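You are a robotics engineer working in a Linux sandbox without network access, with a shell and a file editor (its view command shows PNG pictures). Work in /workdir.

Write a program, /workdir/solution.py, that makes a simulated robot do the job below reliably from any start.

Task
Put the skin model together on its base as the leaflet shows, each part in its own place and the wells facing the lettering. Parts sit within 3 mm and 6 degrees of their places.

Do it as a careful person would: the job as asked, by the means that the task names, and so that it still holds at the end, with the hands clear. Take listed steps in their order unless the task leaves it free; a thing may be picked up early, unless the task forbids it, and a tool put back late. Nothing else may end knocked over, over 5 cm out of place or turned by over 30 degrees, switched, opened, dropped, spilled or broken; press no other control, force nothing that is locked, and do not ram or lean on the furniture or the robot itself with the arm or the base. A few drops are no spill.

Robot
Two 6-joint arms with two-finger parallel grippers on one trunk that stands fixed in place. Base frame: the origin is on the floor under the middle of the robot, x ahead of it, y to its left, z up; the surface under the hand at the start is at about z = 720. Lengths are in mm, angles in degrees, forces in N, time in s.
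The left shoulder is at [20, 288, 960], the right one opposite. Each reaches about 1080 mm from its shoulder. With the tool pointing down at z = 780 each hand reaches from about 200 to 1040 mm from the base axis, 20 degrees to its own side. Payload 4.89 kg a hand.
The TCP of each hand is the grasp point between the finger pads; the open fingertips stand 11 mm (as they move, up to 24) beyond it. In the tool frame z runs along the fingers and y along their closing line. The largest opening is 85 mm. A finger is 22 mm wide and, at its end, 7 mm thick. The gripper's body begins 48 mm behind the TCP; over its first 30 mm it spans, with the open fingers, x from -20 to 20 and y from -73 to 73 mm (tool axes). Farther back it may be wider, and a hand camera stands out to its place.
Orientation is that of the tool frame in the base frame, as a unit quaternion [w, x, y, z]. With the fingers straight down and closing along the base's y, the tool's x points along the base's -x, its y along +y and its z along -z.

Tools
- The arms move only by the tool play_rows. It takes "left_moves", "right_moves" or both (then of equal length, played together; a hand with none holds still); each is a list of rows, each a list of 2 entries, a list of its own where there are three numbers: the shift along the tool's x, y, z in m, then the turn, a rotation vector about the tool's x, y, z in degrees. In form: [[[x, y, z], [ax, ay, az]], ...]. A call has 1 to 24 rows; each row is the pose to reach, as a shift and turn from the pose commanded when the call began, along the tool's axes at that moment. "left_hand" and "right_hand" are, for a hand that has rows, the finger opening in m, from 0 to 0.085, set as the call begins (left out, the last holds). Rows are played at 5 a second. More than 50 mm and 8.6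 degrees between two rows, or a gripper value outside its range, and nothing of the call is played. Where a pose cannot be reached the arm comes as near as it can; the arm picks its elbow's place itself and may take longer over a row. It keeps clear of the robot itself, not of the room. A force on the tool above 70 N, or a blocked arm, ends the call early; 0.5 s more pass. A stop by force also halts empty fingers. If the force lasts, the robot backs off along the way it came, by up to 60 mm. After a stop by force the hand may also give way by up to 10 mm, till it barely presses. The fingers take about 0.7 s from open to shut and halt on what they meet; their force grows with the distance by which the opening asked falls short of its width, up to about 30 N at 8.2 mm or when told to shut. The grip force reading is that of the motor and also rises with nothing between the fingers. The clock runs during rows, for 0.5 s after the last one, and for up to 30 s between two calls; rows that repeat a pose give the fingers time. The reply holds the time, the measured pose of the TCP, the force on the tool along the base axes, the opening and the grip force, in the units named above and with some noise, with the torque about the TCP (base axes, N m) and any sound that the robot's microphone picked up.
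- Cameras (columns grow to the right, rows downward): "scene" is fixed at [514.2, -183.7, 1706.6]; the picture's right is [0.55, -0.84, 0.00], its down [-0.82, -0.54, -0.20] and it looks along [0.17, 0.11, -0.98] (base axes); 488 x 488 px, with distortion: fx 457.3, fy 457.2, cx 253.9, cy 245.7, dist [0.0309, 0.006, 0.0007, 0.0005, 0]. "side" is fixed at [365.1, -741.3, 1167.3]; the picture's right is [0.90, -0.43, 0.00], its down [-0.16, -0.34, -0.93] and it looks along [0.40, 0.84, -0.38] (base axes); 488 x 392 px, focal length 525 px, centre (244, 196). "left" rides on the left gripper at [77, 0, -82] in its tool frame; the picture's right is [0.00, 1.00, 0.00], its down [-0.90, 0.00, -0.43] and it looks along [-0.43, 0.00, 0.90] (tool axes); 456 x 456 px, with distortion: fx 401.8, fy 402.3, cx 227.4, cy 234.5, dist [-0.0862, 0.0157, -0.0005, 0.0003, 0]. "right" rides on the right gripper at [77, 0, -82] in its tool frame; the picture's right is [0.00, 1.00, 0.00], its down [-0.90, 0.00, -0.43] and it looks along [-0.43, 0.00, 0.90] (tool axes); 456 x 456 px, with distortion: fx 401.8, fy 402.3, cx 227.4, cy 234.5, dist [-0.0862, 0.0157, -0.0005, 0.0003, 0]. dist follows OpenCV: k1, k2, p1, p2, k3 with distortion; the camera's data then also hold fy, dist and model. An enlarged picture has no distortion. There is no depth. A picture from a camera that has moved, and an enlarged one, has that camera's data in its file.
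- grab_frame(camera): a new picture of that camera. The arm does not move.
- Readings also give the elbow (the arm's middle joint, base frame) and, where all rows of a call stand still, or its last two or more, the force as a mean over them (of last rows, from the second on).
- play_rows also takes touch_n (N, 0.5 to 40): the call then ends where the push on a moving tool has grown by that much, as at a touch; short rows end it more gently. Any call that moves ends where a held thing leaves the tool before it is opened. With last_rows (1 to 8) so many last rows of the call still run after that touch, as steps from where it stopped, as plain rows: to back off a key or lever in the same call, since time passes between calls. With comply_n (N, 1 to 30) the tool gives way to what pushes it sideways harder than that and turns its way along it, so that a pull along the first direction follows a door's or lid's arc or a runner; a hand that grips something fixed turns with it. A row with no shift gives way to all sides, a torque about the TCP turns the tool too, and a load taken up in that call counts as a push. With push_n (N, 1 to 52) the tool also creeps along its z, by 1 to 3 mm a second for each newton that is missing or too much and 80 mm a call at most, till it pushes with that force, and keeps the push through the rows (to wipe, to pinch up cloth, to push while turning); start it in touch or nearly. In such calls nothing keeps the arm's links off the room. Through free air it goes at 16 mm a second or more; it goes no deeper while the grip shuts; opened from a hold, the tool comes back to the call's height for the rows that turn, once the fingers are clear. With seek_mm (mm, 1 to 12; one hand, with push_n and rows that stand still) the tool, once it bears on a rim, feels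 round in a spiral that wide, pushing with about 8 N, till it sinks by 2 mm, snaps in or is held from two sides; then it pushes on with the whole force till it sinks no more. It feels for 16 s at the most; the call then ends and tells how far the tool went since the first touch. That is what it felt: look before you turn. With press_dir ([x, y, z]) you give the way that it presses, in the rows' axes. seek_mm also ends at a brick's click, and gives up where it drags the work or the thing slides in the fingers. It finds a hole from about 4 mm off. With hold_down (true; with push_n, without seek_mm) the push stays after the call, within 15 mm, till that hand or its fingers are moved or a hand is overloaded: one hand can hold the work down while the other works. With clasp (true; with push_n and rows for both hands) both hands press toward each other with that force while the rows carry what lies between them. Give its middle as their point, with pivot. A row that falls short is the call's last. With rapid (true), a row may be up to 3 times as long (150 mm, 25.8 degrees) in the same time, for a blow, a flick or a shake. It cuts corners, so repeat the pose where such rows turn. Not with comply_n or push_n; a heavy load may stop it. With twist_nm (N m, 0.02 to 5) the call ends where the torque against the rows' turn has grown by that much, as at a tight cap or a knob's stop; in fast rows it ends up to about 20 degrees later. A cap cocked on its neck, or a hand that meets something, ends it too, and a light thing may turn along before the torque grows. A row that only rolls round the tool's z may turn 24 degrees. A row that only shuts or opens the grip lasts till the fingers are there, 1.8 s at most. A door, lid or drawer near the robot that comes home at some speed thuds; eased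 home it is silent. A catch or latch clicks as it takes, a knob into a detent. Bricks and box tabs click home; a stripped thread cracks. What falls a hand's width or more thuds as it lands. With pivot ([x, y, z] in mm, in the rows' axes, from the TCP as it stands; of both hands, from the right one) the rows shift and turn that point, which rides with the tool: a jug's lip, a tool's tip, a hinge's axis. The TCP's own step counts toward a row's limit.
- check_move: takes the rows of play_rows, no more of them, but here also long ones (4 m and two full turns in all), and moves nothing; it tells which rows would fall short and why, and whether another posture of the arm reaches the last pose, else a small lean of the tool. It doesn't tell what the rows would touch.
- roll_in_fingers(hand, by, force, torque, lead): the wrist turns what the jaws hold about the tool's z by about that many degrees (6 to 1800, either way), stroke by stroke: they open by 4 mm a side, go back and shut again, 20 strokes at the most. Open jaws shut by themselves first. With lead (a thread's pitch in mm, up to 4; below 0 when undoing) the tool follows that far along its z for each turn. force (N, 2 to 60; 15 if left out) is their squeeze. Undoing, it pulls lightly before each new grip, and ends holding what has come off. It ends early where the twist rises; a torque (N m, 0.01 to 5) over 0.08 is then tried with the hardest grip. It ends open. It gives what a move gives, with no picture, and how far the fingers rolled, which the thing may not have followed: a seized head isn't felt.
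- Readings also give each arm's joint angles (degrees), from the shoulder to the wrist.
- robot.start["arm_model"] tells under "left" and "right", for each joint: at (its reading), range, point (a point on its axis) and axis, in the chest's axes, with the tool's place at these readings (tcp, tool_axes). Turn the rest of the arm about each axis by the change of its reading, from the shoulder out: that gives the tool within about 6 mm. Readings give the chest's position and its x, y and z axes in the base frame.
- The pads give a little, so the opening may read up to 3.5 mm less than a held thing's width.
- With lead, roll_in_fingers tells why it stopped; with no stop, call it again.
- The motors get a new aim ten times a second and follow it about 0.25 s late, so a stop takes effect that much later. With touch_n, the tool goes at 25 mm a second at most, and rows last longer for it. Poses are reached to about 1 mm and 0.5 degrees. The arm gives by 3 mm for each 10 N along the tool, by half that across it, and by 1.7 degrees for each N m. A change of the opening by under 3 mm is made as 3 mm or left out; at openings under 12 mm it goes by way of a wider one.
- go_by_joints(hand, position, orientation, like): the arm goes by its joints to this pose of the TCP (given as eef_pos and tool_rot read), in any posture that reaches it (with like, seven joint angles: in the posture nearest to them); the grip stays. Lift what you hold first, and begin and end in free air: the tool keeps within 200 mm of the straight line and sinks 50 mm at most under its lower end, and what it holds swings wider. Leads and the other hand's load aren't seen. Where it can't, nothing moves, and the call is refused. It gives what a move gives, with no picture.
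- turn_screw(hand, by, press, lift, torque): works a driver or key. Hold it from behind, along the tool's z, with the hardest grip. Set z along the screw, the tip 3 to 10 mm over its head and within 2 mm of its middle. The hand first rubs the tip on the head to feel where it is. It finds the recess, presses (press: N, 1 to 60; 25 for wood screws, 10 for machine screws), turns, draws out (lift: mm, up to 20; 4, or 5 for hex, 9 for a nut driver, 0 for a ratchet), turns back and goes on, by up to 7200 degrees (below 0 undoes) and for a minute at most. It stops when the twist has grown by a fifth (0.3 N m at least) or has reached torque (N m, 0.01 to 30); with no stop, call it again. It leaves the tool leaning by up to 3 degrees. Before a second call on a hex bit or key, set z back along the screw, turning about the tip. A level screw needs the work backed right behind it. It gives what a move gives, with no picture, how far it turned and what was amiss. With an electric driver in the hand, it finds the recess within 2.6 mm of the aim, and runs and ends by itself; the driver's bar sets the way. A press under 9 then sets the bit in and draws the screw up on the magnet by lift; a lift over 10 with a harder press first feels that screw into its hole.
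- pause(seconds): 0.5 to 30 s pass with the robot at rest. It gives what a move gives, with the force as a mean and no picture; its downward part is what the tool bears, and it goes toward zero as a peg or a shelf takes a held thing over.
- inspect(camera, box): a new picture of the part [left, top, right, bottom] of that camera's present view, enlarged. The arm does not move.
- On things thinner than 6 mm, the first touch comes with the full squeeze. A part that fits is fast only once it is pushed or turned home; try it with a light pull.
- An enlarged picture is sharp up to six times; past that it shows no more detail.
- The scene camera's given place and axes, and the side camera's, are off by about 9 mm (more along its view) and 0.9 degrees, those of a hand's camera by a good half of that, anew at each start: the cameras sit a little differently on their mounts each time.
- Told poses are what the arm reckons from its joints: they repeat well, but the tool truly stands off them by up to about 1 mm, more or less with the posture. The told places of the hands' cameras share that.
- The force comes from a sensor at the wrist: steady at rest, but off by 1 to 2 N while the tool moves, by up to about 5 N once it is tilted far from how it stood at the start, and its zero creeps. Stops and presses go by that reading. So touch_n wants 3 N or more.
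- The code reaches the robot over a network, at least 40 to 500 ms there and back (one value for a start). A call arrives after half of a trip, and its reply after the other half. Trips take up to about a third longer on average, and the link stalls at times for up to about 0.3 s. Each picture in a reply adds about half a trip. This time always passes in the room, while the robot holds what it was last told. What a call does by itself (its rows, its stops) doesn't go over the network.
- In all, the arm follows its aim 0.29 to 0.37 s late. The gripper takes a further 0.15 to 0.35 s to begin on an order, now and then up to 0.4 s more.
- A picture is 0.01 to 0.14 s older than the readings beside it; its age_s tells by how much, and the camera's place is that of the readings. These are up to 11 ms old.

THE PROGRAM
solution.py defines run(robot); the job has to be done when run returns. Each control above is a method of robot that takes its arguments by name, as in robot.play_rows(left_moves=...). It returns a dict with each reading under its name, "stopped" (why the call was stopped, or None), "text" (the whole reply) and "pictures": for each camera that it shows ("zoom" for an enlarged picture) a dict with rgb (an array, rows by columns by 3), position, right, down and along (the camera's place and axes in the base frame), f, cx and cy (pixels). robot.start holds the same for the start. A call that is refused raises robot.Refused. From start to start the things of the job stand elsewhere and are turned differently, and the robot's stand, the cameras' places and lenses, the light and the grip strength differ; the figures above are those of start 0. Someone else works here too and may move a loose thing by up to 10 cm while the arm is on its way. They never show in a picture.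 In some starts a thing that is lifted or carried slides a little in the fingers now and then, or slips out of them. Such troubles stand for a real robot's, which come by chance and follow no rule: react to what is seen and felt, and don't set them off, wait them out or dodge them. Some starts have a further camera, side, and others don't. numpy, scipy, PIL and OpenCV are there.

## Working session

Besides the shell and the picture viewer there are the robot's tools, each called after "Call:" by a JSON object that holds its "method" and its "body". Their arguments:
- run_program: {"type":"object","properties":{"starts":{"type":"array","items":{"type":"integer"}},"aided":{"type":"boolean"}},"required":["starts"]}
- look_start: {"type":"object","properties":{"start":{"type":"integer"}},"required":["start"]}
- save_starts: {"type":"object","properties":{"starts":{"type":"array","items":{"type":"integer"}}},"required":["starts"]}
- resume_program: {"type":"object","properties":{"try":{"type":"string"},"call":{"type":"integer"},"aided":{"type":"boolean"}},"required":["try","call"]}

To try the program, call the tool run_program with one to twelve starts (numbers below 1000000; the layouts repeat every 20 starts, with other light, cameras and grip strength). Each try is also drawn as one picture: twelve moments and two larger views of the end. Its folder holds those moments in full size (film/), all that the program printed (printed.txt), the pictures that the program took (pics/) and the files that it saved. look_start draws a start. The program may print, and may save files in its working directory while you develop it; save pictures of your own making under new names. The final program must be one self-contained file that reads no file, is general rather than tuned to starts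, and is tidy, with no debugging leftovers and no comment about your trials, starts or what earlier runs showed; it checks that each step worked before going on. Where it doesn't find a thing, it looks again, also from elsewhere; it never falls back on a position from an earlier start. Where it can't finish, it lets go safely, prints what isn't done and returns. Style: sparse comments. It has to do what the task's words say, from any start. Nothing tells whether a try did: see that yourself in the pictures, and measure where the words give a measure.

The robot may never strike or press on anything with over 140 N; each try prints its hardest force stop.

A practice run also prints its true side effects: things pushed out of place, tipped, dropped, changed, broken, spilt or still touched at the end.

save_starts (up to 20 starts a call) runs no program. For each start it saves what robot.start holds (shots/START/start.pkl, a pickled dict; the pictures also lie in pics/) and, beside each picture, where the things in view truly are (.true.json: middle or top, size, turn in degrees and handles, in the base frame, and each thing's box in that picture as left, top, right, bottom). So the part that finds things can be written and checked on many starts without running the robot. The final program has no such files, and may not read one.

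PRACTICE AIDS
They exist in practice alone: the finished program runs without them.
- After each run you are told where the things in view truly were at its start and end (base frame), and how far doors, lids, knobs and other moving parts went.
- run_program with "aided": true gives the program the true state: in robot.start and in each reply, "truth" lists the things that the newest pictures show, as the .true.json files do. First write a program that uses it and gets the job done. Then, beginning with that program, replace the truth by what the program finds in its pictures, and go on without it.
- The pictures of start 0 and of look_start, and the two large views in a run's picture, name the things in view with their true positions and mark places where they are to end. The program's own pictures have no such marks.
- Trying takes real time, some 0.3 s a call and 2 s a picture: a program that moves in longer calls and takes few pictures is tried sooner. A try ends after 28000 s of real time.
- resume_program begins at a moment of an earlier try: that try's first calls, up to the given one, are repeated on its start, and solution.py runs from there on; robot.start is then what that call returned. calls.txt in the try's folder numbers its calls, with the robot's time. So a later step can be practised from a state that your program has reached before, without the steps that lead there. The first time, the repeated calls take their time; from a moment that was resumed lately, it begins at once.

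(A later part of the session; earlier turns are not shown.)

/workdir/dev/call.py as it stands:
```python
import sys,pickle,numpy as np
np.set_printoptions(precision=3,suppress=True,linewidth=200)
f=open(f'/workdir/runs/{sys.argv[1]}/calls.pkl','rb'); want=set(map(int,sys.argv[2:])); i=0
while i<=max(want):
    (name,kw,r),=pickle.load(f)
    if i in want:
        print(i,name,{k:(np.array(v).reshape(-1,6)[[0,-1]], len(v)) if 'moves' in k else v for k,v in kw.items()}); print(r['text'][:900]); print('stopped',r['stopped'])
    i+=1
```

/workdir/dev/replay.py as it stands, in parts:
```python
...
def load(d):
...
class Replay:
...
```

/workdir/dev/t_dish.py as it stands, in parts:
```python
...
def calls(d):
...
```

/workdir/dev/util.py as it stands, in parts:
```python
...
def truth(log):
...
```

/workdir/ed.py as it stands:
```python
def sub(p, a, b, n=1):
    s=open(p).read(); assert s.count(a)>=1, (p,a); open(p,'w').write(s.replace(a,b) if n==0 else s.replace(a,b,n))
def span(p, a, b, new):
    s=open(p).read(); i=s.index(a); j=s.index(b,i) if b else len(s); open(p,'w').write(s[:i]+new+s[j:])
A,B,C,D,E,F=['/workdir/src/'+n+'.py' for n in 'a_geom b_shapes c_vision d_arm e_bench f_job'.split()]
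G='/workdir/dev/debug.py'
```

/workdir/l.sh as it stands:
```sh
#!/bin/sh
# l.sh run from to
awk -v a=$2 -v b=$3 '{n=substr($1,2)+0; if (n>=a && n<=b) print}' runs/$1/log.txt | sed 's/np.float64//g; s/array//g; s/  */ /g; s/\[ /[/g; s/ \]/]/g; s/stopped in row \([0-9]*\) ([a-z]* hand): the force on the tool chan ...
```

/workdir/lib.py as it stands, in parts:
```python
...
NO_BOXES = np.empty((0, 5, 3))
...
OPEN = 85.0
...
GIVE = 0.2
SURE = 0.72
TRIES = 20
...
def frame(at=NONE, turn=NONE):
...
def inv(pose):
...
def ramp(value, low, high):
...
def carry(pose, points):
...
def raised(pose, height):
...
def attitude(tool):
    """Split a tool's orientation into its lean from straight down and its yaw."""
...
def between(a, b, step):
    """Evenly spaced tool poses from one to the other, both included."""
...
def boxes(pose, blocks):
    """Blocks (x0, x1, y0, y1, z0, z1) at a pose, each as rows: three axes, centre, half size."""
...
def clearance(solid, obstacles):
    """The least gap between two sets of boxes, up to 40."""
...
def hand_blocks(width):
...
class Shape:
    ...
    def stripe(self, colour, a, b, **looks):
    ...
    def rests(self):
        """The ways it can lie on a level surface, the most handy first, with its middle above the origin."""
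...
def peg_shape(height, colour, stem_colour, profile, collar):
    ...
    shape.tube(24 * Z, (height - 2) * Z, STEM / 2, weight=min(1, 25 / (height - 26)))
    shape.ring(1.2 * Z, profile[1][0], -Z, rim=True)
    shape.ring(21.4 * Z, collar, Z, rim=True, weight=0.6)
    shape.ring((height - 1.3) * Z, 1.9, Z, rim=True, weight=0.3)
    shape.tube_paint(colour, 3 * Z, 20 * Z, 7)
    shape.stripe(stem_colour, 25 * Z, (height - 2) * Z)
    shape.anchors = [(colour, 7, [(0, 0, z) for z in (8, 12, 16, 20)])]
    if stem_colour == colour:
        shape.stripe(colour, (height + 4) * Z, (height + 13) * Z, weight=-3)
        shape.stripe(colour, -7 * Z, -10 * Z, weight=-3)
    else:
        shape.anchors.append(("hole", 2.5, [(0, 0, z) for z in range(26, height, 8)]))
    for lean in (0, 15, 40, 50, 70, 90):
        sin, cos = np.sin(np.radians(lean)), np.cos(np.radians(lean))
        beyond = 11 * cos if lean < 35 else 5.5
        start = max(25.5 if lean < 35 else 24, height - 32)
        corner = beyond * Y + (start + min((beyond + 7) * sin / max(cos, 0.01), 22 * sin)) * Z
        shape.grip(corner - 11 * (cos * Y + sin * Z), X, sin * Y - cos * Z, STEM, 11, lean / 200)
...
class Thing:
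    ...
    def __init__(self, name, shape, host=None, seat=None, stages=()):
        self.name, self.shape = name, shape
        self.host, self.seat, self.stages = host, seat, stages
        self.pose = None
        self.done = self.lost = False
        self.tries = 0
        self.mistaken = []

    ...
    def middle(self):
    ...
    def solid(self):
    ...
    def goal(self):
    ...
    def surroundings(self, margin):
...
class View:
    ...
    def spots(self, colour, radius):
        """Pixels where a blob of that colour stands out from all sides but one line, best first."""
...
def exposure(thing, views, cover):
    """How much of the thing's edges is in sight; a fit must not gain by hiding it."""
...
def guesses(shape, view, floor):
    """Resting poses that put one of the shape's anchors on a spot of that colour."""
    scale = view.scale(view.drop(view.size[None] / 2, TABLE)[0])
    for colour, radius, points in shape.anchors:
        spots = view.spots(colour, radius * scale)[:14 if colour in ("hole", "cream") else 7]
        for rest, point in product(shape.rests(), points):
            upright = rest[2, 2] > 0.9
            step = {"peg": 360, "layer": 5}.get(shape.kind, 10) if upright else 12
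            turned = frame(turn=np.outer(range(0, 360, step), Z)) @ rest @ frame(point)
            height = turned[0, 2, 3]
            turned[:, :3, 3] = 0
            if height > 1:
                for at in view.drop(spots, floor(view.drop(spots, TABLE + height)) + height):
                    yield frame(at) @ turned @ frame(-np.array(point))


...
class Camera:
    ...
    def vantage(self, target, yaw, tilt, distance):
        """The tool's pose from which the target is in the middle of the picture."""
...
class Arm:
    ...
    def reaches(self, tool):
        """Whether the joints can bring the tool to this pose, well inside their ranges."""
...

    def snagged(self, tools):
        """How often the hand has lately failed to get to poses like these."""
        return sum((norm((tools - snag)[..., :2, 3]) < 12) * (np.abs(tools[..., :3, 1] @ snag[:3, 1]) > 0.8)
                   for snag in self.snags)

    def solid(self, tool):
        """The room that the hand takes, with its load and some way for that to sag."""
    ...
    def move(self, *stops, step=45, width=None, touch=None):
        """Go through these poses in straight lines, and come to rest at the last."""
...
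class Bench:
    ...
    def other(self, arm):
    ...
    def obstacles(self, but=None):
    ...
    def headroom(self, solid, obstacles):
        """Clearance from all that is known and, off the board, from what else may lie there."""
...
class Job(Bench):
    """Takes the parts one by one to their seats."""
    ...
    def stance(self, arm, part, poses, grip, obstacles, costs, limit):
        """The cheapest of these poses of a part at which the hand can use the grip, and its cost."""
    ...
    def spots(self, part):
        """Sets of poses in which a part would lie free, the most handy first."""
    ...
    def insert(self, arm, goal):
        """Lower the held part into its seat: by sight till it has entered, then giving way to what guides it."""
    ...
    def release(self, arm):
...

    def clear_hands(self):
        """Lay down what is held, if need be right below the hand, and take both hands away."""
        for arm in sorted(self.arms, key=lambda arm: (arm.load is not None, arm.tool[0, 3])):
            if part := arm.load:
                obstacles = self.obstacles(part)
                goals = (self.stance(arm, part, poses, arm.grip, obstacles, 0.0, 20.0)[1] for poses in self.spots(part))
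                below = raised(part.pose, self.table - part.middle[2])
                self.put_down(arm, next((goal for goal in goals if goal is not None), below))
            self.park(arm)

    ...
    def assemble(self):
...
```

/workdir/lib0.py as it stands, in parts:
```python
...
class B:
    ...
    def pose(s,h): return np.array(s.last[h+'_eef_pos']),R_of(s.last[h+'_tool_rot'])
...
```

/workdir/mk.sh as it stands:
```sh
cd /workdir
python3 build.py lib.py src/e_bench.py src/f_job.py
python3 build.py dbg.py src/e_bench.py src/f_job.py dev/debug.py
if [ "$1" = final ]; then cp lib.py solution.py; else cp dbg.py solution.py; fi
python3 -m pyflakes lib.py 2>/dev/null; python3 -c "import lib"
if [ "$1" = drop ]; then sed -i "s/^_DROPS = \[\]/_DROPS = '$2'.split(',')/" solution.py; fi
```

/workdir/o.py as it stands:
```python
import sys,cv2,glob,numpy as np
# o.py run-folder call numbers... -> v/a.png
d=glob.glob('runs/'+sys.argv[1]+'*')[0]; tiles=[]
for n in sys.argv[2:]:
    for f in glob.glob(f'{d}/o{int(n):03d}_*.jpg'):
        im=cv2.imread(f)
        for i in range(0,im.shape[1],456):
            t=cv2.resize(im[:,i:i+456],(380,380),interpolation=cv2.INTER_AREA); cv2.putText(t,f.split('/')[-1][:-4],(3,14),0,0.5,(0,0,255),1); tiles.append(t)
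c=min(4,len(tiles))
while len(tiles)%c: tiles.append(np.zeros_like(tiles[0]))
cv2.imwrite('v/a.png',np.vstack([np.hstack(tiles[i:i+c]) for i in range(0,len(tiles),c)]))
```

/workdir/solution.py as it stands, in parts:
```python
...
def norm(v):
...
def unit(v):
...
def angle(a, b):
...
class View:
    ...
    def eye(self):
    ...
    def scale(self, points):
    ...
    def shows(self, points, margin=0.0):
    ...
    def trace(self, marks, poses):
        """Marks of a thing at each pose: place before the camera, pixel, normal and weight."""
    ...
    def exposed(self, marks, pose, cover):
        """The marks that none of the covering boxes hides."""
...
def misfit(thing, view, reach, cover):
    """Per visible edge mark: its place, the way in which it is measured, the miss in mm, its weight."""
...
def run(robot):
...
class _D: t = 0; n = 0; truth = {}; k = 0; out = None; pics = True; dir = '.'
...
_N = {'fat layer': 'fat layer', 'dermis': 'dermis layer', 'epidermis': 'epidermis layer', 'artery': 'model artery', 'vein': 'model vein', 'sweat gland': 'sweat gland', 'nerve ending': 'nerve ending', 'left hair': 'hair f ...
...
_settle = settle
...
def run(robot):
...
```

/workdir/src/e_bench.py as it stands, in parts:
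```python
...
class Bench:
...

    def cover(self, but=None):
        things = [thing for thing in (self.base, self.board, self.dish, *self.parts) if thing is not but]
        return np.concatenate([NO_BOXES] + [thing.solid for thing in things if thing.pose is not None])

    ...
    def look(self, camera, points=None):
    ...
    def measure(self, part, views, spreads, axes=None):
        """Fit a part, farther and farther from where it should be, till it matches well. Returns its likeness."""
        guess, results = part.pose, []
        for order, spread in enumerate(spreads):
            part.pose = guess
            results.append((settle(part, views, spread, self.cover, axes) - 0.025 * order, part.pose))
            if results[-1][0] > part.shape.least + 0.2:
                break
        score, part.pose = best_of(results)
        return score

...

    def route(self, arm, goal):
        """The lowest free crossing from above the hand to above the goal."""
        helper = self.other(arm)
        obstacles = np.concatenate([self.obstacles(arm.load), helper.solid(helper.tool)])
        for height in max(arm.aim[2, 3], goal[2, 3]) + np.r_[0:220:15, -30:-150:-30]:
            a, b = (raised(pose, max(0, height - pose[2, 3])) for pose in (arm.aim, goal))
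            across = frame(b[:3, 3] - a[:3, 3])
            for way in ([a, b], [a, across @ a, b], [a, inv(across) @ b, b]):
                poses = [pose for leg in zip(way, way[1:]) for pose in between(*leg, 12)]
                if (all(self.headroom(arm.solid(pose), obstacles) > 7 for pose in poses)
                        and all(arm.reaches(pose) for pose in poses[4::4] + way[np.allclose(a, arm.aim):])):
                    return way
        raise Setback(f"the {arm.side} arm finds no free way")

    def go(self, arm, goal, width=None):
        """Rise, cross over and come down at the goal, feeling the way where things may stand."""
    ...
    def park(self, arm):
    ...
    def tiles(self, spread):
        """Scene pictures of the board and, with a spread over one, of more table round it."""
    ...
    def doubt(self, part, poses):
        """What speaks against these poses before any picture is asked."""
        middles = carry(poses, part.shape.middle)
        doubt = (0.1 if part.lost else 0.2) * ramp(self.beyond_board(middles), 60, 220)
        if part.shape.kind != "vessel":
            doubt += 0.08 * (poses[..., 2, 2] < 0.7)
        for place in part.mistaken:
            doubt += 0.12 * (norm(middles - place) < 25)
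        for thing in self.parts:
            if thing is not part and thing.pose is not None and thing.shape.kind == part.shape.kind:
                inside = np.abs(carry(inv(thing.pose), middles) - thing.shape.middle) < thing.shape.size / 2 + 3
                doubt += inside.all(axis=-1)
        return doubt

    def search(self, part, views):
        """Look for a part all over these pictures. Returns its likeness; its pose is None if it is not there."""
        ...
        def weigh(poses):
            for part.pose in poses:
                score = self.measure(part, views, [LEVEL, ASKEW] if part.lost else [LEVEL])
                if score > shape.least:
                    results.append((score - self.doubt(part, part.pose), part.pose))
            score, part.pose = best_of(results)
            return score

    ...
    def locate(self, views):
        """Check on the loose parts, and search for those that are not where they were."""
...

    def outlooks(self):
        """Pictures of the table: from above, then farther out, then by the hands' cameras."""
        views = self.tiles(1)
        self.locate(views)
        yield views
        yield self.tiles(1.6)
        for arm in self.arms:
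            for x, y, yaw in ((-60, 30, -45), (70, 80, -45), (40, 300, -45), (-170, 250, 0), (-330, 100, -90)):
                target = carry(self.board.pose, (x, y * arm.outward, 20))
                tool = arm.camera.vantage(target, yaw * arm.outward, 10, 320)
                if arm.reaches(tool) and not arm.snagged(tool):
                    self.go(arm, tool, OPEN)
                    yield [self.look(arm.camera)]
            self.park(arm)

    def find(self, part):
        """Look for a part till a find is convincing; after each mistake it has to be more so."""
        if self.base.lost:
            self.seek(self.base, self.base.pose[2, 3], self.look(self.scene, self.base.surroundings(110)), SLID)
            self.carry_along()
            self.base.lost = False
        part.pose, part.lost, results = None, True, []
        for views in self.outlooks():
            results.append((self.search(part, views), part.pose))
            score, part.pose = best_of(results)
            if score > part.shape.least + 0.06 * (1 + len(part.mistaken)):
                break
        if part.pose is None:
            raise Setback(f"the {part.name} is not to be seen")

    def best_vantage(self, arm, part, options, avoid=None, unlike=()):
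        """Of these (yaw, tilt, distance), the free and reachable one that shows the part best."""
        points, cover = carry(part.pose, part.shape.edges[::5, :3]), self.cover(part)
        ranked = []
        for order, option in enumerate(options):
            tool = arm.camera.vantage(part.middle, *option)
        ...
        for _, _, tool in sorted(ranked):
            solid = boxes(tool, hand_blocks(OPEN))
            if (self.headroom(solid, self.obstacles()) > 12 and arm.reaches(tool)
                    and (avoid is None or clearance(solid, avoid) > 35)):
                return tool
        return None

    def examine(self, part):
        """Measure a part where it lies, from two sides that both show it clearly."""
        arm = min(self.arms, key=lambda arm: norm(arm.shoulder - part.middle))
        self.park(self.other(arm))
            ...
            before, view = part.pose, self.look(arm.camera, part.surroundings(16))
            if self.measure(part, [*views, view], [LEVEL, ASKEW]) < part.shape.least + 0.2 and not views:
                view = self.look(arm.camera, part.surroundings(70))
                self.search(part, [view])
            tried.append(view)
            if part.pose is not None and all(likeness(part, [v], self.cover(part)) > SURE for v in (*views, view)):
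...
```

```bash
cd /workdir; ./l.sh 021_start79 125 140 | cut -c1-190 | head -14; grep "seek dish" runs/021_start79/log.txt | cut -c1-80; python3 dev/call.py 021_start79 140 | grep "left_"
```

```text
[125 244s] model fat layer 0.96 best 0.96 moved [0 -0 -0.]
[125 244s] confirm vein 0.93 at [704.9 23.6 775.2] moved [0 -0.4 -0.2] z-axis [-0.4 -0.2] err [-0.1 0.6 -0.8] true yaw -90.0 tilt 0
[126 248s] advance vein done=True (([0., 0., 0.]), (5.725039138773509e-18)) cpu 2.0
[128 250s] examine dermis 0.99 at [897.4 -2.9 746.3] moved [0.2 1.3 -1.] z-axis [-0.1 -0.] err [-0.6 0.1 0.3] true yaw 93.0 tilt 0
[130 254s] examine dermis 0.99 at [898.5 -2.8 745.2] moved [1.2 0.2 -1.1] z-axis [-0.5 -0.1] err [0.5 0.2 -0.8] true yaw 93.0 tilt 0
[130 254s] plan_to_seat dermis 1.2 left grip [0 -5.1 38.1] open 68.0 pick [-14.8 -1.3] -87 place [15 -0.1] 90 at [704.9 40 775.7] cpu 0.1
[134 268s] recheck dermis 0.98 at [897.8 -2.6 746.] moved [-0.8 0.1 -0.] z-axis [-0.5 -0.2] err [-0.2 0.4 0.] true yaw 93.0 tilt 0
[137 272s] play left [897.3, 2.6, 766.7] F [0.7, -0.8, 1.4] w 68.3 
[138 274s] play left [897.4, 2.6, 767.0] F [0.4, -0.3, 2.3] w 56.4 
[140 276s] SETBACK the left arm finds no free way
[140 276s] SETBACK the left arm finds no free way
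[140 276s] SETBACK the left arm finds no free way
[140 276s] SETBACK the left arm finds no free way
[140 276s] SETBACK the left arm finds no free way
[38 89s]   seek dish 0.92 at [699.4 475.  739.7] moved [ 9.4 -5.   0. ] z-axis [
[38 89s]   seek dish 0.92 at [699.4 475.  739.7] moved [ 9.4 -5.   0. ] z-axis [
[38 89s]   seek dish 0.92 at [699.4 475.  739.7] moved [-6.6 -5.   0. ] z-axis [
140 play_rows {'left_moves': (array([[-0.001,  0.   , -0.005,  0.   , -0.   ,  0.   ],
left_eef_pos: [897.1, 2.6, 780.7]
left_tool_rot: [0.096, 0.685, 0.717, -0.085]
left_wrist_force: [0.7, -0.9, -1.7]
left_torque: [0.16, 0.1, -0.05]
left_width: 56.4
left_finger_force: 37.7
left_joint angles: [14.7, 74.4, 0.0, 25.5, 105.0, 76.1, -72.1]
left_elbow: [454.0, 309.8, 1074.0]
```

```bash
cd /workdir && cat dev/replay.py
```

```text
"""Replay a recorded run as long as the program makes the same kinds of calls."""
import sys,pickle,resource,os,glob
sys.path.insert(0,'/workdir')
def load(d):
    f=open(glob.glob(f'/workdir/runs/{d}')[0]+'/calls.pkl','rb'); c=[]
    try:
        while 1: c+=pickle.load(f)
    except Exception: pass
    return c
class End(BaseException): pass
class Replay:
    class Refused(Exception): pass
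    def __init__(s,c,stop): s.c=c; s.i=0; s.start=c[0][2]; s.stop=stop
    def __getattr__(s,name):
        def call(**kw):
            s.i+=1
            if s.i>=min(len(s.c),s.stop) or s.c[s.i][0]!=name: raise End
            return s.c[s.i][2]
        return call
if __name__=='__main__':
    import dbg
    os.makedirs('/workdir/runs/replay',exist_ok=True); dbg._D.dir='/workdir/runs/replay'; dbg._D.out=open('/workdir/runs/replay/log.txt','w')
    r=Replay(load(sys.argv[1]),int(sys.argv[2]))
    try: dbg.run(r)
    except End: pass
    print('calls',r.i,'peak MB',resource.getrusage(0).ru_maxrss//1024)
```

```bash
cd /workdir && cat > dev/t_state.py <<'EOF'
"""state(run, n): the Job as it stood after n recorded calls."""
from replay import *
import lib
from lib import *
np.set_printoptions(precision=1,suppress=True,linewidth=200)
def state(run,n):
    r=Replay(load(run),n+1); J=Job(r); keep=lib.TRIES
    def attempt(step,times=1):
        try: step(); return True
        except Setback as e:
            if r.i>=n: raise End
            return False
    J.attempt=attempt
    try: J.assemble()
    except End: pass
    print('at call',r.i)
    r.c=None; r.i=0
    return J
EOF
cat > /tmp/t.py <<'EOF'
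import sys; sys.path.insert(0,'/workdir/dev')
from t_state import *
J=state('021_start79',140); arm=J.arms[0]; goal=arm.snags[-1]
del J.attempt; J.robot=None
for a in J.arms: a.robot=a.camera.robot=None
J.scene.robot=None
pickle.dump(J,open('/tmp/J79.pkl','wb'))
print([(p.name,p.middle) for p in J.parts]); print(goal[:3,3],attitude(goal),arm.aim[:3,3],attitude(arm.aim))
helper = J.other(arm); obstacles = np.concatenate([J.obstacles(arm.load), helper.solid(helper.tool)])
for height in max(arm.aim[2, 3], goal[2, 3]) + np.r_[0:220:30, -30:-150:-30]:
    a, b = (raised(pose, max(0, height - pose[2, 3])) for pose in (arm.aim, goal))
    across = frame(b[:3, 3] - a[:3, 3]); out=[]
    for way in ([a, b], [a, across @ a, b], [a, inv(across) @ b, b]):
        poses = [pose for leg in zip(way, way[1:]) for pose in between(*leg, 12)]
        out.append((round(min(J.headroom(arm.solid(pose), obstacles) for pose in poses)),''.join('.x'[not arm.reaches(p)] for p in poses[::4])))
    print(round(height),out)
EOF
python3 /tmp/t.py
```

```text
at call 140
[('fat layer', array([704.9,  40. , 762.7])), ('artery', array([705. ,  56. , 775.5])), ('vein', array([704.8,  24. , 775.5])), ('dermis', array([897.1,  -2.7, 759.7])), ('sweat gland', array([683.2, -80.3, 750.7])), ('nerve ending', array([647.7, 179.3, 747.9])), ('left hair', array([661.4, 265.7, 761.3])), ('right hair', array([ 659. , -184.9,  761.4])), ('epidermis', array([799.9,  38.9, 737.6]))]
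[704.9  34.8 881.6] (array([14.9, -0.1,  0. ]), np.float64(89.6555158741259)) [896.9   2.4 779.9] (array([-14.7,  -1.2,   0. ]), np.float64(-87.36864796328736))
882 [(5, '.......'), (1, '...........'), (8, '.xxxxxxx...')]
912 [(35, 'x......'), (30, 'x..........'), (25, 'xxxxxxxxx..')]
942 [(40, 'x......'), (40, 'x..........'), (38, 'xxxxxxxxx..')]
972 [(40, 'xx.....'), (40, 'x..........'), (40, 'xxxxxxxxx..')]
1002 [(40, 'xx.....'), (40, 'x..........'), (40, 'xxxxxxxxx..')]
1032 [(40, 'xxx....'), (40, 'x..........'), (40, 'xxxxxxxxxx.')]
1062 [(40, 'xxx....'), (40, 'xx.........'), (40, 'xxxxxxxxxx.')]
1092 [(40, 'xxxx...'), (40, 'xx.........'), (40, 'xxxxxxxxxx.')]
852 [(2, '.......'), (1, '...........'), (0, '.xxxxxxx...')]
822 [(-2, '.......'), (-3, '...........'), (-29, '.xxxxxxx...')]
792 [(-10, '.......'), (-7, '............'), (-59, '..xxxxxx....')]
762 [(-13, '.......'), (-8, '............'), (-71, '..xxxxxx....')]
```

```bash
cd /workdir && grep "nerve" runs/021_start77/log.txt | grep "search\|DROP\|SETB\|plan_to" | sed 's/np.float64//g; s/array//g; s/  */ /g; s/\[ /[/g; s/ cpu.*//; s/nerve ending//; s/ true yaw.*//; s/ [0-9]*s\]/]/' | cut -c1-110 | awk 'NR>1 && NR<34'; echo ...; grep "examine nerve\|recheck nerve" runs/021_start77/log.txt | awk '{print $1,$3,$6,$8,$9,$10,$11}' | tr '\n' ';' | cut -c1-2200
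```

```text
[269] plan_to_seat  0.7 left grip [0. 0. 49.7] open 15.3 pick [-0. 0.1] 0 place [-0. -0.] -90 at [683.3 -74.1 
[279] TEST DROP  [692.3 169. 787. ]
[280] SETBACK test drop of the 
[287] search  0.58 (([647.3, -427.4, 719.4]), (-0.11)) err [9.3 -710.4 -7.6]
[293] search  0.60 (([718.7, -450.4, 719.9]), (0.16)) err [80.7 -733.4 -7.1]
[295] search  0.64 (([788. , -418.3, 731.5]), (0.15)) err [150. -701.3 4.5]
[300] search  0.66 (([699. , -447.7, 739.5]), (0.99)) err [61. -730.7 12.5]
[304] search  0.60 (([713.9, -448.2, 725.8]), (0.01)) err [75.9 -731.2 -1.2]
[310] SETBACK the  is not where it was seen
[317] search  0.57 (([650. , -425.8, 726.1]), (0.02)) err [12. -708.8 -0.9]
[323] search  0.59 (([718.2, -449.4, 722.9]), (0.16)) err [80.2 -732.4 -4.1]
[325] search  0.60 (([847. , -424.6, 725.1]), (0.08)) err [209. -707.6 -1.9]
[327] search  0.00 None
[329] search  0.00 None
[331] search  0.76 (([625.7, 279.3, 735.2]), (0.95)) err [-12.3 -3.7 8.2]
[344] SETBACK the  is not where it was seen
[351] search  0.61 (([648.9, -427.4, 720.2]), (-0.13)) err [10.9 -710.4 -6.8]
[357] search  0.59 (([718.8, -450.5, 719.6]), (0.16)) err [80.8 -733.5 -7.4]
[359] search  0.60 (([825. , -429.6, 722.6]), (0.03)) err [187. -712.6 -4.4]
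[361] search  0.00 None
[363] search  0.00 None
[365] search  0.62 (([630.5, 279.1, 737.8]), (0.95)) err [-7.5 -3.9 10.8]
[367] search  0.00 None
[370] search  0.00 None
[372] search  0.00 None
[374] search  0.55 (([707.8, -450.6, 727.3]), (-0.0)) err [69.8 -733.6 0.3]
[376] search  0.59 (([709.8, -444.1, 735.7]), (0.65)) err [71.8 -727.1 8.7]
[378] search  0.00 None
[391] SETBACK the  is not where it was seen
[398] search  0.55 (([649.9, -425.3, 727.7]), (0.02)) err [11.9 -708.3 0.7]
[404] search  0.59 (([718.6, -450.3, 720.5]), (0.16)) err [80.6 -733.3 -6.5]
[406] search  0.49 (([787.4, -418.7, 731.3]), (0.16)) err [149.4 -701.7 4.3]
...
[267 examine 0.91 [690.9 169.8 749.9] moved;[269 examine 0.94 [692. 168.7 747.8] moved;[272 recheck 0.90 [691.8 169. 748.3] moved;[299 examine 0.43 [ 790.3 -429.2 727.5];[299 examine 0.38 [ 779.8 -429.9 730.5];[303 examine 0.28 [ 787. -419.4 731.1];[303 examine 0.51 [ 796.8 -427.9 718.6];[307 examine 0.69 [ 709.3 -448.5 726.6];[307 examine 0.67 [ 716.5 -447.2 724.5];[310 examine 0.76 [ 716.4 -448.5 726.5];[334 examine 0.79 [626.1 280.6 731.5] moved;[337 examine 0.68 [625.5 280.6 732.5] moved;[337 examine 0.64 [626.3 280.6 731.4] moved;[340 examine 0.63 [625.8 280.6 731.7] moved;[340 examine 0.65 [625.8 280.6 731.7] moved;[344 examine 0.63 [627.1 280.7 730.7] moved;[344 examine 0.73 [628.3 282. 728.7] moved;[382 examine 0.67 [625.6 280.4 734.3] moved;[382 examine 0.80 [616.4 280.7 742.9] moved;[384 examine 0.55 [617.9 280.5 739.6] moved;[384 examine 0.60 [628.5 279.8 728.6] moved;[388 examine 0.55 [619.3 280.8 738. ];[388 examine 0.66 [621.2 282.4 738.2] moved;[391 examine 0.55 [622.7 281.1 736. ];[391 examine 0.61 [623.5 281.9 733.5] moved;[429 examine 0.52 [ 702.2 -451.9 748.5];[429 examine 0.59 [ 718.6 -448.6 725.4];[433 examine 0.58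 [ 695.4 -451. 739.6];[433 examine 0.51 [ 706.1 -451.4 732.6];[436 examine 0.58 [ 696.1 -447.6 736.1];[436 examine 0.53 [ 697.3 -447.6 728.7];[439 examine 0.39 [ 691.4 -447.7 741.2];[439 examine 0.48 [ 708.9 -449. 738.8];[477 examine 0.39 [ 801. -450. 722.];[477 examine 0.44 [ 802. -431.1 735.6];[480 examine 0.42 [ 797.6 -444.3 713.8];[480 examine 0.55 [ 786.6 -441.5 717.;[519 examine 0.64 [ 627.8 -424.7 746.6];[519 examine 0.76 [ 627.7 -425.7 741.1];[522 examine 0.09 [ 615.6 -417.4 746.8];[522 examine 0.72 [ 641.9 -430.8 732.8];[527 examine 0.52 [ 645.6 -423.8 721.2];[527 examine 0.73 [ 648.3 -427.9 722.5];[530 examine 0.79 [ 645.2 -424.5 722.9];[568 examine 0.37 [ 942.2 -426.6 729.6];[568 examine 0.71 [ 919.2 -454.3 725.9];[571 examine 0.58 [ 937.4 -428.5 731.5];[571 examine 0.58 [ 931.5 -421.1 722.5];[576 examine 0.72 [ 955.6 -417. 722.3];[576 examine 0.71 [ 958.9 -417.1 722.4];[579 examine 0.68 [ 953.5 -421.6 727.4];[579 examine 0.65 [ 953. -422. 727.8];[617 examine 0.55 [ 717.6 -448.6 710.7];[617 examine 0.62 [ 716.8 -448.8 72
```

```bash
cd /workdir && grep "nerve" runs/021_start77/log.txt | grep -B2 "plan_to_seat" | sed 's/  */ /g; s/\[ /[/g; s/ cpu.*//; s/nerve ending//; s/ moved.*//; s/ [0-9]*s\]/]/' | cut -c1-70 | tr '\n' ';'; N=$(grep "recheck nerve" runs/021_start77/log.txt | sed -n 2p | sed 's/\[\([0-9]*\).*/\1/'); python3 o.py 021_start77 334 382 $N
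```

```text
[267] examine  0.91 at [690.9 169.8 749.9];[269] examine  0.94 at [692. 168.7 747.8];[269] plan_to_seat  0.7 left grip [0. 0. 49.7] open 15.3 pick [-0. 0.1;--;[641] examine  0.82 at [649.5 -428.5 727.5];[643] examine  0.76 at [649.1 -428.3 725.6];[643] plan_to_seat  none;--;[736] search  0.56 (array([646.9, -429.6, 732.4]), np.float64(-0.02)) ;[738] examine  0.79 at [648.9 -428.2 725.3];[738] plan_to_seat  none;--;[816] examine  0.60 at [627.2 282.4 736.8];[816] examine  0.74 at [640. 283.1 732.1];[816] plan_to_seat  none;--;[826] examine  0.82 at [632.4 274.7 731.4];[829] examine  0.79 at [641.1 275.5 729.5];[829] plan_to_seat  none;--;[846] examine  0.73 at [622.5 274.3 749.4];[846] examine  0.87 at [628.1 274.9 739.6];[846] plan_to_seat  none;--;[871] examine  0.92 at [638.7 275.5 729.4];[873] examine  0.95 at [641.3 275.4 726.7];[873] plan_to_seat  none;--;[891] examine  0.93 at [484. 99.4 728.9];[893] examine  0.95 at [485.6 100.8 727. ];[893] plan_to_seat  none;--;[912] examine  0.90 at [483.9 60.5 742.1];[914] examine  0.92 at [485.3 60.6 740.3];[914] plan_to_seat  0.6 left grip [0. 0. 49.7] open 15.3 pick [0.2 0.2;
```

View /workdir/v/a.png

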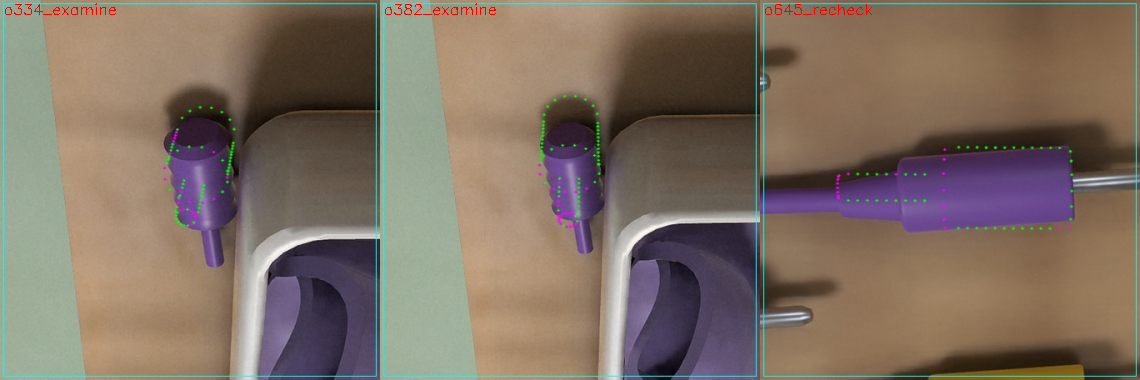

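```bash
cd /workdir && grep "left hair\|held thing" runs/021_start82/log.txt | grep -v "check_load\|plan_to\|advance" | sed 's/np.float64//g; s/array//g; s/  */ /g; s/\[ /[/g; s/ cpu.*//; s/left hair//; s/ true yaw.*tilt/ t/; s/ [0-9]*s\]/]/; s/moved \[[^]]*\]//; s/y-axis \[[^]]*\]//' | cut -c1-110 | awk 'NR>5 && NR<36' | grep -v "0.00 None"; grep "examine left hair" runs/021_start82/log.txt | awk '{print $1,$6}' | tr '\n' ' '
```

```text
[352] recheck  0.88 at [660.5 265. 761.6]  z-axis [-0.4 0.1]  err [0.5 -0. -0.4] t 0
[359] play left [665.1, 218.3, 895.7] F [0.1, 0.6, -0.2] w 0.0 stopped in row 7 (left hand): the held thing le
[360] SETBACK the  slipped out of the fingers
[367] search  0.75 (([941.4, -111.7, 725.3]), (-0.04)) err [281.4 73.3 -36.7] t 0
[370] examine  0.66 at [940.4 -112. 725.4]  z-axis [-0.4 87.3]  err [280.4 73. -36.6] t 0
[370] examine  0.74 at [933. -111.6 734.3]  z-axis [3.6 81.5]  err [273. 73.4 -27.7] t 0
[371] search  0.59 (([933.6, -50.6, 732.9]), (-0.24)) err [273.6 134.4 -29.1] t 0
[373] examine  0.38 at [941.1 -112.5 724.8]  z-axis [0. 87.5]  err [281.1 72.5 -37.2] t 0
[373] examine  0.38 at [941.1 -112.7 724.9]  z-axis [0.4 85.6]  err [281.1 72.3 -37.1] t 0
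[374] search  0.56 (([1136.6, 29. , 726.2]), (0.0)) err [476.6 214. -35.8] t 0
[374] SETBACK the  is not where it was seen
[381] search  0.72 (([940.8, -77. , 726.4]), (0.0)) err [280.8 108. -35.6] t 0
[384] examine  0.65 at [942.4 -81.3 723.8]  z-axis [-2.3 -87. ]  err [282.4 103.7 -38.2] t 0
[384] examine  0.67 at [953.8 -63.9 710.9]  z-axis [-6.1 -83.9]  err [293.8 121.1 -51.1] t 0
[385] search  0.59 (([941.4, -52.8, 724.6]), (-0.04)) err [281.4 132.2 -37.4] t 0
[387] examine  0.35 at [940.9 -76.8 726.5]  z-axis [0.1 -89.9]  err [280.9 108.2 -35.5] t 0
[387] examine  0.48 at [943.7 -88.6 710.1]  z-axis [4.7 -59.8]  err [283.7 96.4 -51.9] t 0
[388] search  0.56 (([990.6, -135.1, 756.1]), (0.95)) err [330.6 49.9 -5.9] t 0
[388] SETBACK the  is not where it was seen
[395] search  0.71 (([938.2, 171.5, 729.7]), (-0.18)) err [287.2 -82.5 -32.3] t 30
[401] search  0.62 (([938.2, 171.5, 729.8]), (-0.18)) err [287.2 -82.5 -32.2] t 30
[403] search  0.86 (([938.2, 113.9, 726.6]), (-0.04)) err [287.2 -140.1 -35.4] t 30
[406] examine  0.71 at [937.3 113.8 730.1]  z-axis [0.5 87. ]  err [286.3 -140.2 -31.9] t 30
[406] examine  0.77 at [938.6 110.7 728.2]  z-axis [14.6 59.1]  err [287.6 -143.3 -33.8] t 30
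[408] examine  0.72 at [937.1 115.5 730.2]  z-axis [16.1 56.8]  err [286.1 -138.5 -31.8] t 30
[408] examine  0.68 at [933.5 105.4 736. ]  z-axis [16.6 56.3]  err [282.5 -148.6 -26. ] t 30
[411] examine  0.61 at [939.5 110.4 726.8]  z-axis [14.3 59.4]  err [288.5 -143.6 -35.2] t 30
[411] examine  0.65 at [941.7 111.8 723.7]  z-axis [1. 84.2]  err [290.7 -142.2 -38.3] t 30
[415] examine  0.72 at [938. 110.1 729. ]  z-axis [16.6 55.4]  err [287. -143.9 -33. ] t 30
[415] examine  0.70 at [932.9 105.5 736.8]  z-axis [15.3 59.1]  err [281.9 -148.5 -25.2] t 30
[346 0.93 [349 0.93 [370 0.66 [370 0.74 [373 0.38 [373 0.38 [384 0.65 [384 0.67 [387 0.35 [387 0.48 [406 0.71 [406 0.77 [408 0.72 [408 0.68 [411 0.61 [411 0.65 [415 0.72 [415 0.70 [445 0.66 [445 0.66 [448 0.70 [448 0.70 [450 0.70 [450 0.64 [454 0.72 [454 0.73 [492 0.60 [492 0.61 [495 0.44 [495 0.44 [498 0.43 [498 0.45 [500 0.56 [500 0.71 [538 0.71 [538 0.74 [542 0.64 [542 0.61 [545 0.62 [545 0.60 [548 0.67 [548 0.64 [586 0.72 [586 0.64 [589 0.39 [589 0.49 [628 0.59 [628 0.66 [631 0.60 [631 0.48 [635 0.88 [646 0.92 [648 0.93 [712 0.92 [714 0.96 
```

```bash
cd /workdir && ./l.sh 021_start82 625 660 | grep "hair" | sed 's/moved \[[^]]*\]//; s/left hair//; s/ cpu.*//' | cut -c1-150; python3 o.py 021_start82 406 628 635
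```

```text
[628 1240s] examine  0.59 at [608.5 203.9 725.9]  z-axis [-2.3 -86.8] err [-42.5 -50.1 -36.1] true yaw -84.0 tilt 30
[628 1240s] examine  0.66 at [609.1 204.8 725.1]  z-axis [-6.6 -80.] err [-41.9 -49.2 -36.9] true yaw -84.0 tilt 30
[629 1240s] search  0.63 (([613.5, 200 , 726.1]), (0.12)) err [-37.5 -54 -35.9] true yaw -84.0 tilt 30
[631 1246s] examine  0.60 at [612.3 203.4 732.7]  z-axis [-5.9 -83.1] err [-38.7 -50.6 -29.3] true yaw -84.0 tilt 30
[631 1246s] examine  0.48 at [609.5 205.9 727.2]  z-axis [-5.4 -84.3] err [-41.5 -48.1 -34.8] true yaw -84.0 tilt 30
[632 1246s] search  0.80 (([651.7, 253.4, 759.9]), (0.89)) err [0.7 -0.6 -2.1] true yaw -84.0 tilt 30
[635 1256s] examine  0.88 at [650.8 254 761.6]  z-axis [-19 -21.5] err [-0.2 -0 -0.4] true yaw -84.0 tilt 30
[635 1256s] advance  done=False
[646 1277s] examine  0.92 at [649.3 253.8 763.2]  z-axis [-18.7 -23.] err [-1.7 -0.2 1.2] true yaw -84.0 tilt 30
[648 1281s] examine  0.93 at [651 253.6 761.4]  z-axis [-18.4 -23.3] err [0 -0.4 -0.6] true yaw -84.0 tilt 30
[648 1281s] plan_to_seat  0.9 left grip [0 -6.3 61.2] open 15.3 pick [12 -9.6] 51 place [15 -0.] -90 at [682.3 82.2 791.5]
[652 1291s] recheck  0.88 at [651.8 254.1 760.4]  z-axis [-18.4 -23.3] err [0.8 0.1 -1.6] true yaw -84.0 tilt 30
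```

View /workdir/v/a.png

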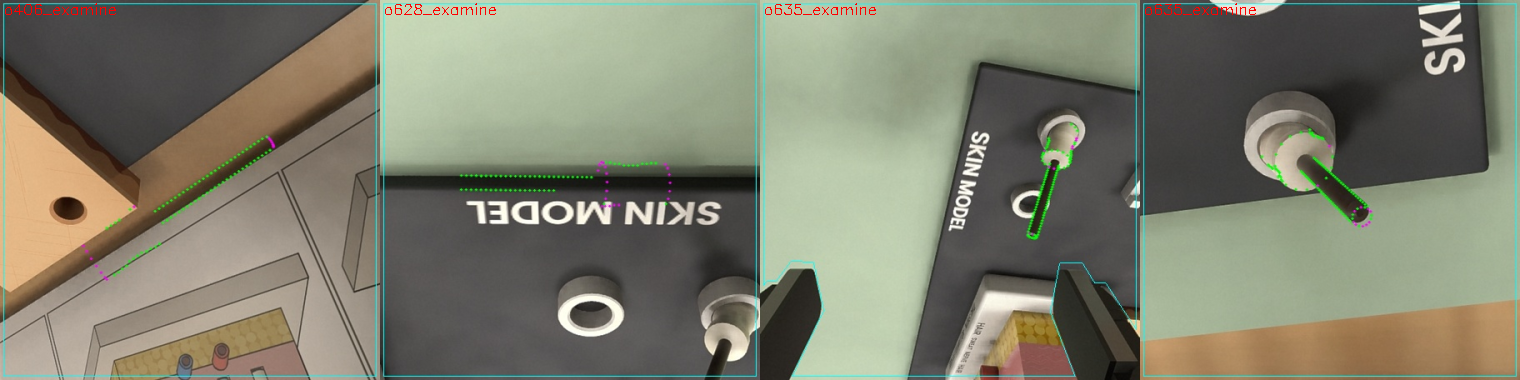

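```bash
cd /workdir && cp solution.py dev/sol021.py && cat > dev/t_bal.py <<'EOF'
from replay import *
import sol021 as S, numpy as np
from sol021 import *
S._D.pics=False; S._D.dir='/workdir/runs/replay'; S._D.out=open('/dev/null','w')
rows=[]; s0=S.settle
def s1(thing,views,spread,cover_of,*a,**k):
    score=S._settle(thing,views,spread,cover_of,*a,**k)
    f=sys._getframe(1)
    while f.f_code.co_name in ('<listcomp>','<genexpr>','measure'): f=f.f_back
    ts=S._D.truth.get(S._N.get(thing.name))
    vs=[v for v in views if v.shows(thing.middle,thing.shape.radius)]
    if ts and vs and thing.shape.axis is not None:
        t=min(ts,key=lambda t:norm(thing.middle-t['centre'])); cover=cover_of(thing); acc=np.zeros(4)
        for v in vs:
            m=v.exposed(thing.shape.edges,thing.pose,cover); w=v.trace(m,thing.pose[None])[3][0]; m=m[w>0]
            _,way,miss,w=misfit(thing,v,0.9,cover)
            if not len(w): continue
            ax=thing.pose[:3,:3]@thing.shape.axis; ray=unit(thing.middle-v.eye); side=unit(np.cross(ax,ray))
            c=1-(unit(way)@side)**2; ok=np.isfinite(miss)
            acc+=(w*ok).sum(),w.sum(),(w*c*ok).sum(),(w*c).sum()
        rows.append((thing.name,f.f_code.co_name,S._D.n,score,*acc,norm(thing.middle-t['centre']),abs(angle(thing.pose[:3,2],Z)-t['tilt']),float(vs[0].scale(thing.middle)),vs[0].eye[2]>1500))
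    return score
S.settle=s1
r=Replay(load(sys.argv[1]),9999)
try: S.run(r)
except End: pass
print(r.i,len(rows)); pickle.dump(rows,open(f'/tmp/bal_{sys.argv[1]}.pkl','wb'))
EOF
cd dev; (for s in 77 84; do python3 t_bal.py 021_start$s | tail -1; done &  for s in 82 88 86; do python3 t_bal.py 021_start$s | tail -1; done; wait)
```

```text
850 1888
1051 3089
555 261
421 152
722 360
```

```bash
cd /workdir && cat > /tmp/t.py <<'EOF'
import pickle,glob,numpy as np
np.set_printoptions(precision=2,suppress=True,linewidth=200)
R=sum((pickle.load(open(f,'rb')) for f in glob.glob('/tmp/bal_*.pkl')),[])
for kind in ('hair','nerve','gland'):
  for who,scene in (('weigh',True),('weigh',False),('examine',False),('check_load',False),('confirm',False)):
    rs=[r for r in R if kind in r[0] and r[1]==who and r[11]==scene]
    if not rs: continue
    a=np.array([r[3:10] for r in rs]); true=(a[:,5]<(6 if scene else 3))&((a[:,6]<12)); false=a[:,5]>30
    sc=a[:,0]; allr=a[:,1]/(a[:,2]+3); cross=(a[:,3]+1.5*allr)/(a[:,4]+1.5); new=sc+0.65*0.4*(cross-allr)
    q=lambda v,m,ps: np.percentile(v[m],ps) if m.any() else ''
    print(kind,who,'scene'*scene,'T',true.sum(),q(sc,true,[5,25,50]),q(new,true,[5,25,50]),'F',false.sum(),q(sc,false,[90,99,100]),q(new,false,[90,99,100]))
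EOF
python3 /tmp/t.py
```

```text
hair weigh scene T 37 [0.8  0.83 0.87] [0.78 0.8  0.85] F 574 [0.78 0.83 0.87] [0.77 0.83 0.86]
hair weigh  T 1 [0.83 0.83 0.83] [0.79 0.79 0.79] F 1225 [0.77 0.91 0.94] [0.7  0.85 0.95]
hair examine  T 88 [0.87 0.91 0.92] [0.83 0.89 0.91] F 50 [0.72 0.75 0.77] [0.57 0.61 0.62]
hair check_load  T 8 [0.82 0.82 0.84] [0.8  0.81 0.83] F 0  
hair confirm  T 8 [0.93 0.94 0.94] [0.9  0.92 0.93] F 0  
nerve weigh scene T 18 [0.84 0.85 0.88] [0.79 0.87 0.89] F 790 [0.69 0.76 0.82] [0.67 0.75 0.78]
nerve weigh  T 29 [0.63 0.79 0.81] [0.57 0.77 0.79] F 2027 [0.68 0.78 0.82] [0.63 0.75 0.84]
nerve examine  T 47 [0.88 0.91 0.93] [0.9  0.92 0.93] F 74 [0.76 0.8  0.82] [0.68 0.77 0.78]
nerve check_load  T 5 [0.9  0.91 0.92] [0.9  0.9  0.91] F 0  
nerve confirm  T 5 [0.91 0.92 0.92] [0.92 0.92 0.94] F 0  
gland weigh scene T 50 [0.53 0.6  0.79] [0.47 0.59 0.79] F 67 [0.33 0.56 0.77] [0.34 0.51 0.74]
gland weigh  T 3 [0.85 0.85 0.85] [0.83 0.83 0.83] F 0  
gland examine  T 60 [0.88 0.9  0.91] [0.84 0.87 0.91] F 0  
gland check_load  T 6 [0.84 0.86 0.88] [0.82 0.83 0.85] F 0  
gland confirm  T 5 [0.93 0.93 0.93] [0.91 0.92 0.93] F 0  
```

```bash
cd /workdir && cat > /tmp/e.py <<'EOF'
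from ed import *
# route
span(E,'        for height in max(arm.aim[2, 3]','            across = frame','''        ends = [(pose, arm.rise(pose)) for pose in (arm.aim, goal)]
        for height in max(arm.aim[2, 3], goal[2, 3]) + np.r_[0:220:15, -30:-150:-30]:
            a, b = (raised(pose, np.clip(height - pose[2, 3], 0, most)) for pose, most in ends)
''')
sub(D,'    def snagged(','''    def rise(self, tool):
        """How far the tool can go straight up from this pose."""
        up = 0
        for step in (256, 128, 64, 32, 16, 8):
            up += step * self.reaches(raised(tool, up + step))
        return up

    def snagged(''')
# unload
span(F,'    def clear_hands(','    def attempt(','''    def unload(self, arm):
        """Lay down what is held: at a free spot, or else right below the hand."""
        part, obstacles = arm.load, self.obstacles(arm.load)
        goals = (self.stance(arm, part, poses, arm.grip, obstacles, 0.0, 20.0)[1] for poses in self.spots(part))
        if (goal := next((goal for goal in goals if goal is not None), None)) is not None:
            self.attempt(partial(self.put_down, arm, goal))
        if arm.load:
            arm.move(raised(arm.aim, self.table - part.middle[2]), step=4, touch=3)
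            self.release(arm)

    def clear_hands(self):
        for arm in sorted(self.arms, key=lambda arm: (arm.load is not None, arm.tool[0, 3])):
            if arm.load:
                self.unload(arm)
            self.park(arm)

''')
# search
sub(B,'        self.pose = None\n        self.done','        self.pose = self.last_seen = None\n        self.done')
sub(E,'        part.pose, part.lost, results = None, True, []','''        if part.pose is not None and (part.last_seen is None or not part.mistaken):
            part.last_seen = part.middle * (X + Y) + (self.table + 20) * Z
        part.pose, part.lost, results = None, True, []''')
sub(E,'for views in self.outlooks():','for views in self.outlooks(part):')
span(E,'    def outlooks(','    def find(','''    def outlooks(self, part):
        """Pictures of the table: from above, close to where the part last was, and then all over."""
        views = self.tiles(1)
        self.locate(views)
        yield views
        if part.last_seen is not None:
            arm = self.nearer_arm(part.last_seen)
            yield from self.tour(arm, [(part.last_seen, yaw) for yaw in (0, -70)], 250)
        yield self.tiles(1.6)
        for arm in self.arms:
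            stops = ((-60, 30, -45), (70, 80, -45), (40, 300, -45), (-170, 250, 0), (-330, 100, -90))
            yield from self.tour(arm, [(carry(self.board.pose, (x, y * arm.outward, 20)), yaw)
                                       for x, y, yaw in stops], 320)

    def tour(self, arm, stops, distance):
        for target, yaw in stops:
            tool = arm.camera.vantage(target, yaw * arm.outward, 10, distance)
            if self.free(arm, tool) and not arm.snagged(tool):
                self.go(arm, tool, OPEN)
                yield [self.look(arm.camera)]
        self.park(arm)

''')
sub(E,'    def cover(','''    def nearer_arm(self, point):
        return min(self.arms, key=lambda arm: norm(arm.shoulder - point))

    def cover(''')
sub(E,'arm = min(self.arms, key=lambda arm: norm(arm.shoulder - part.middle))','arm = self.nearer_arm(part.middle)')
sub(E,'    def route(','''    def free(self, arm, tool):
        return self.headroom(boxes(tool, hand_blocks(OPEN)), self.obstacles()) > 12 and arm.reaches(tool)

    def route(''')
span(E,'            solid = boxes(tool, hand_blocks(OPEN))','                return tool','''            if self.free(arm, tool) and clearance(boxes(tool, hand_blocks(OPEN)), avoid) > 35:
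''')
sub(E,'avoid=None','avoid=NO_BOXES')
sub(E,'''        for place in part.mistaken:''','''        if part.last_seen is not None:
            doubt += 0.25 * ramp(norm(middles - part.last_seen), 100, 400)
        for place in part.mistaken:''')
sub(E,'''        for thing in self.parts:
            if thing is not part and thing.pose is not None and thing.shape.kind == part.shape.kind:''','''        for thing in (self.dish, *self.parts):
            if thing is not part and thing.pose is not None and thing.shape.kind in ("dish", part.shape.kind):''')
sub(E,'< thing.shape.size / 2 + 3','< thing.shape.size / 2 + (3, 3, 25)')
sub(E,'''                    results.append((score - self.doubt(part, part.pose), part.pose))''','''                    hidden = 1 - exposure(part, views, self.cover(part)) / exposure(part, views, NO_BOXES)
                    results.append((score - self.doubt(part, part.pose) - 0.2 * hidden, part.pose))''')
sub(E,'''< part.shape.least + 0.2 and not views:
                view = self.look(arm.camera, part.surroundings(70))
                self.search(part, [view])''','''< GOOD:
                view = self.look(arm.camera, part.surroundings(70))
                self.search(part, [*views, view])''')
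sub(E,'if results[-1][0] > part.shape.least + 0.2:','if results[-1][0] > part.shape.least + 0.2:')
sub(A,'SURE = 0.72','SURE, GOOD = 0.72, 0.84')
sub(B,'''        shape.stripe(colour, (height + 4) * Z, (height + 13) * Z, weight=-3)
''','''        for aside in (-6, -3, 0, 3, 6):
            shape.stripe(colour, (height + 4) * Z, (height + 10) * Z, bulge=aside, weight=-3)
''')
sub(C,'''        for rest, point in product(shape.rests(), points):
            upright = rest[2, 2] > 0.9''','''        for rest, point in product(shape.rests() + [frame(4 * Z, 30 * X)] * (shape.kind == "peg"), points):
            upright = rest[2, 2] > 0.9''')
EOF
PYTHONPATH=. python3 /tmp/e.py && sh mk.sh && grep -n "size / 2 + (3, 3, 25)" -B3 -A2 src/e_bench.py
```

```text
199-            doubt += 0.12 * (norm(middles - place) < 25)
200-        for thing in (self.dish, *self.parts):
201-            if thing is not part and thing.pose is not None and thing.shape.kind in ("dish", part.shape.kind):
202:                inside = np.abs(carry(inv(thing.pose), middles) - thing.shape.middle) < thing.shape.size / 2 + (3, 3, 25)
203-                doubt += inside.all(axis=-1)
204-        return doubt
```

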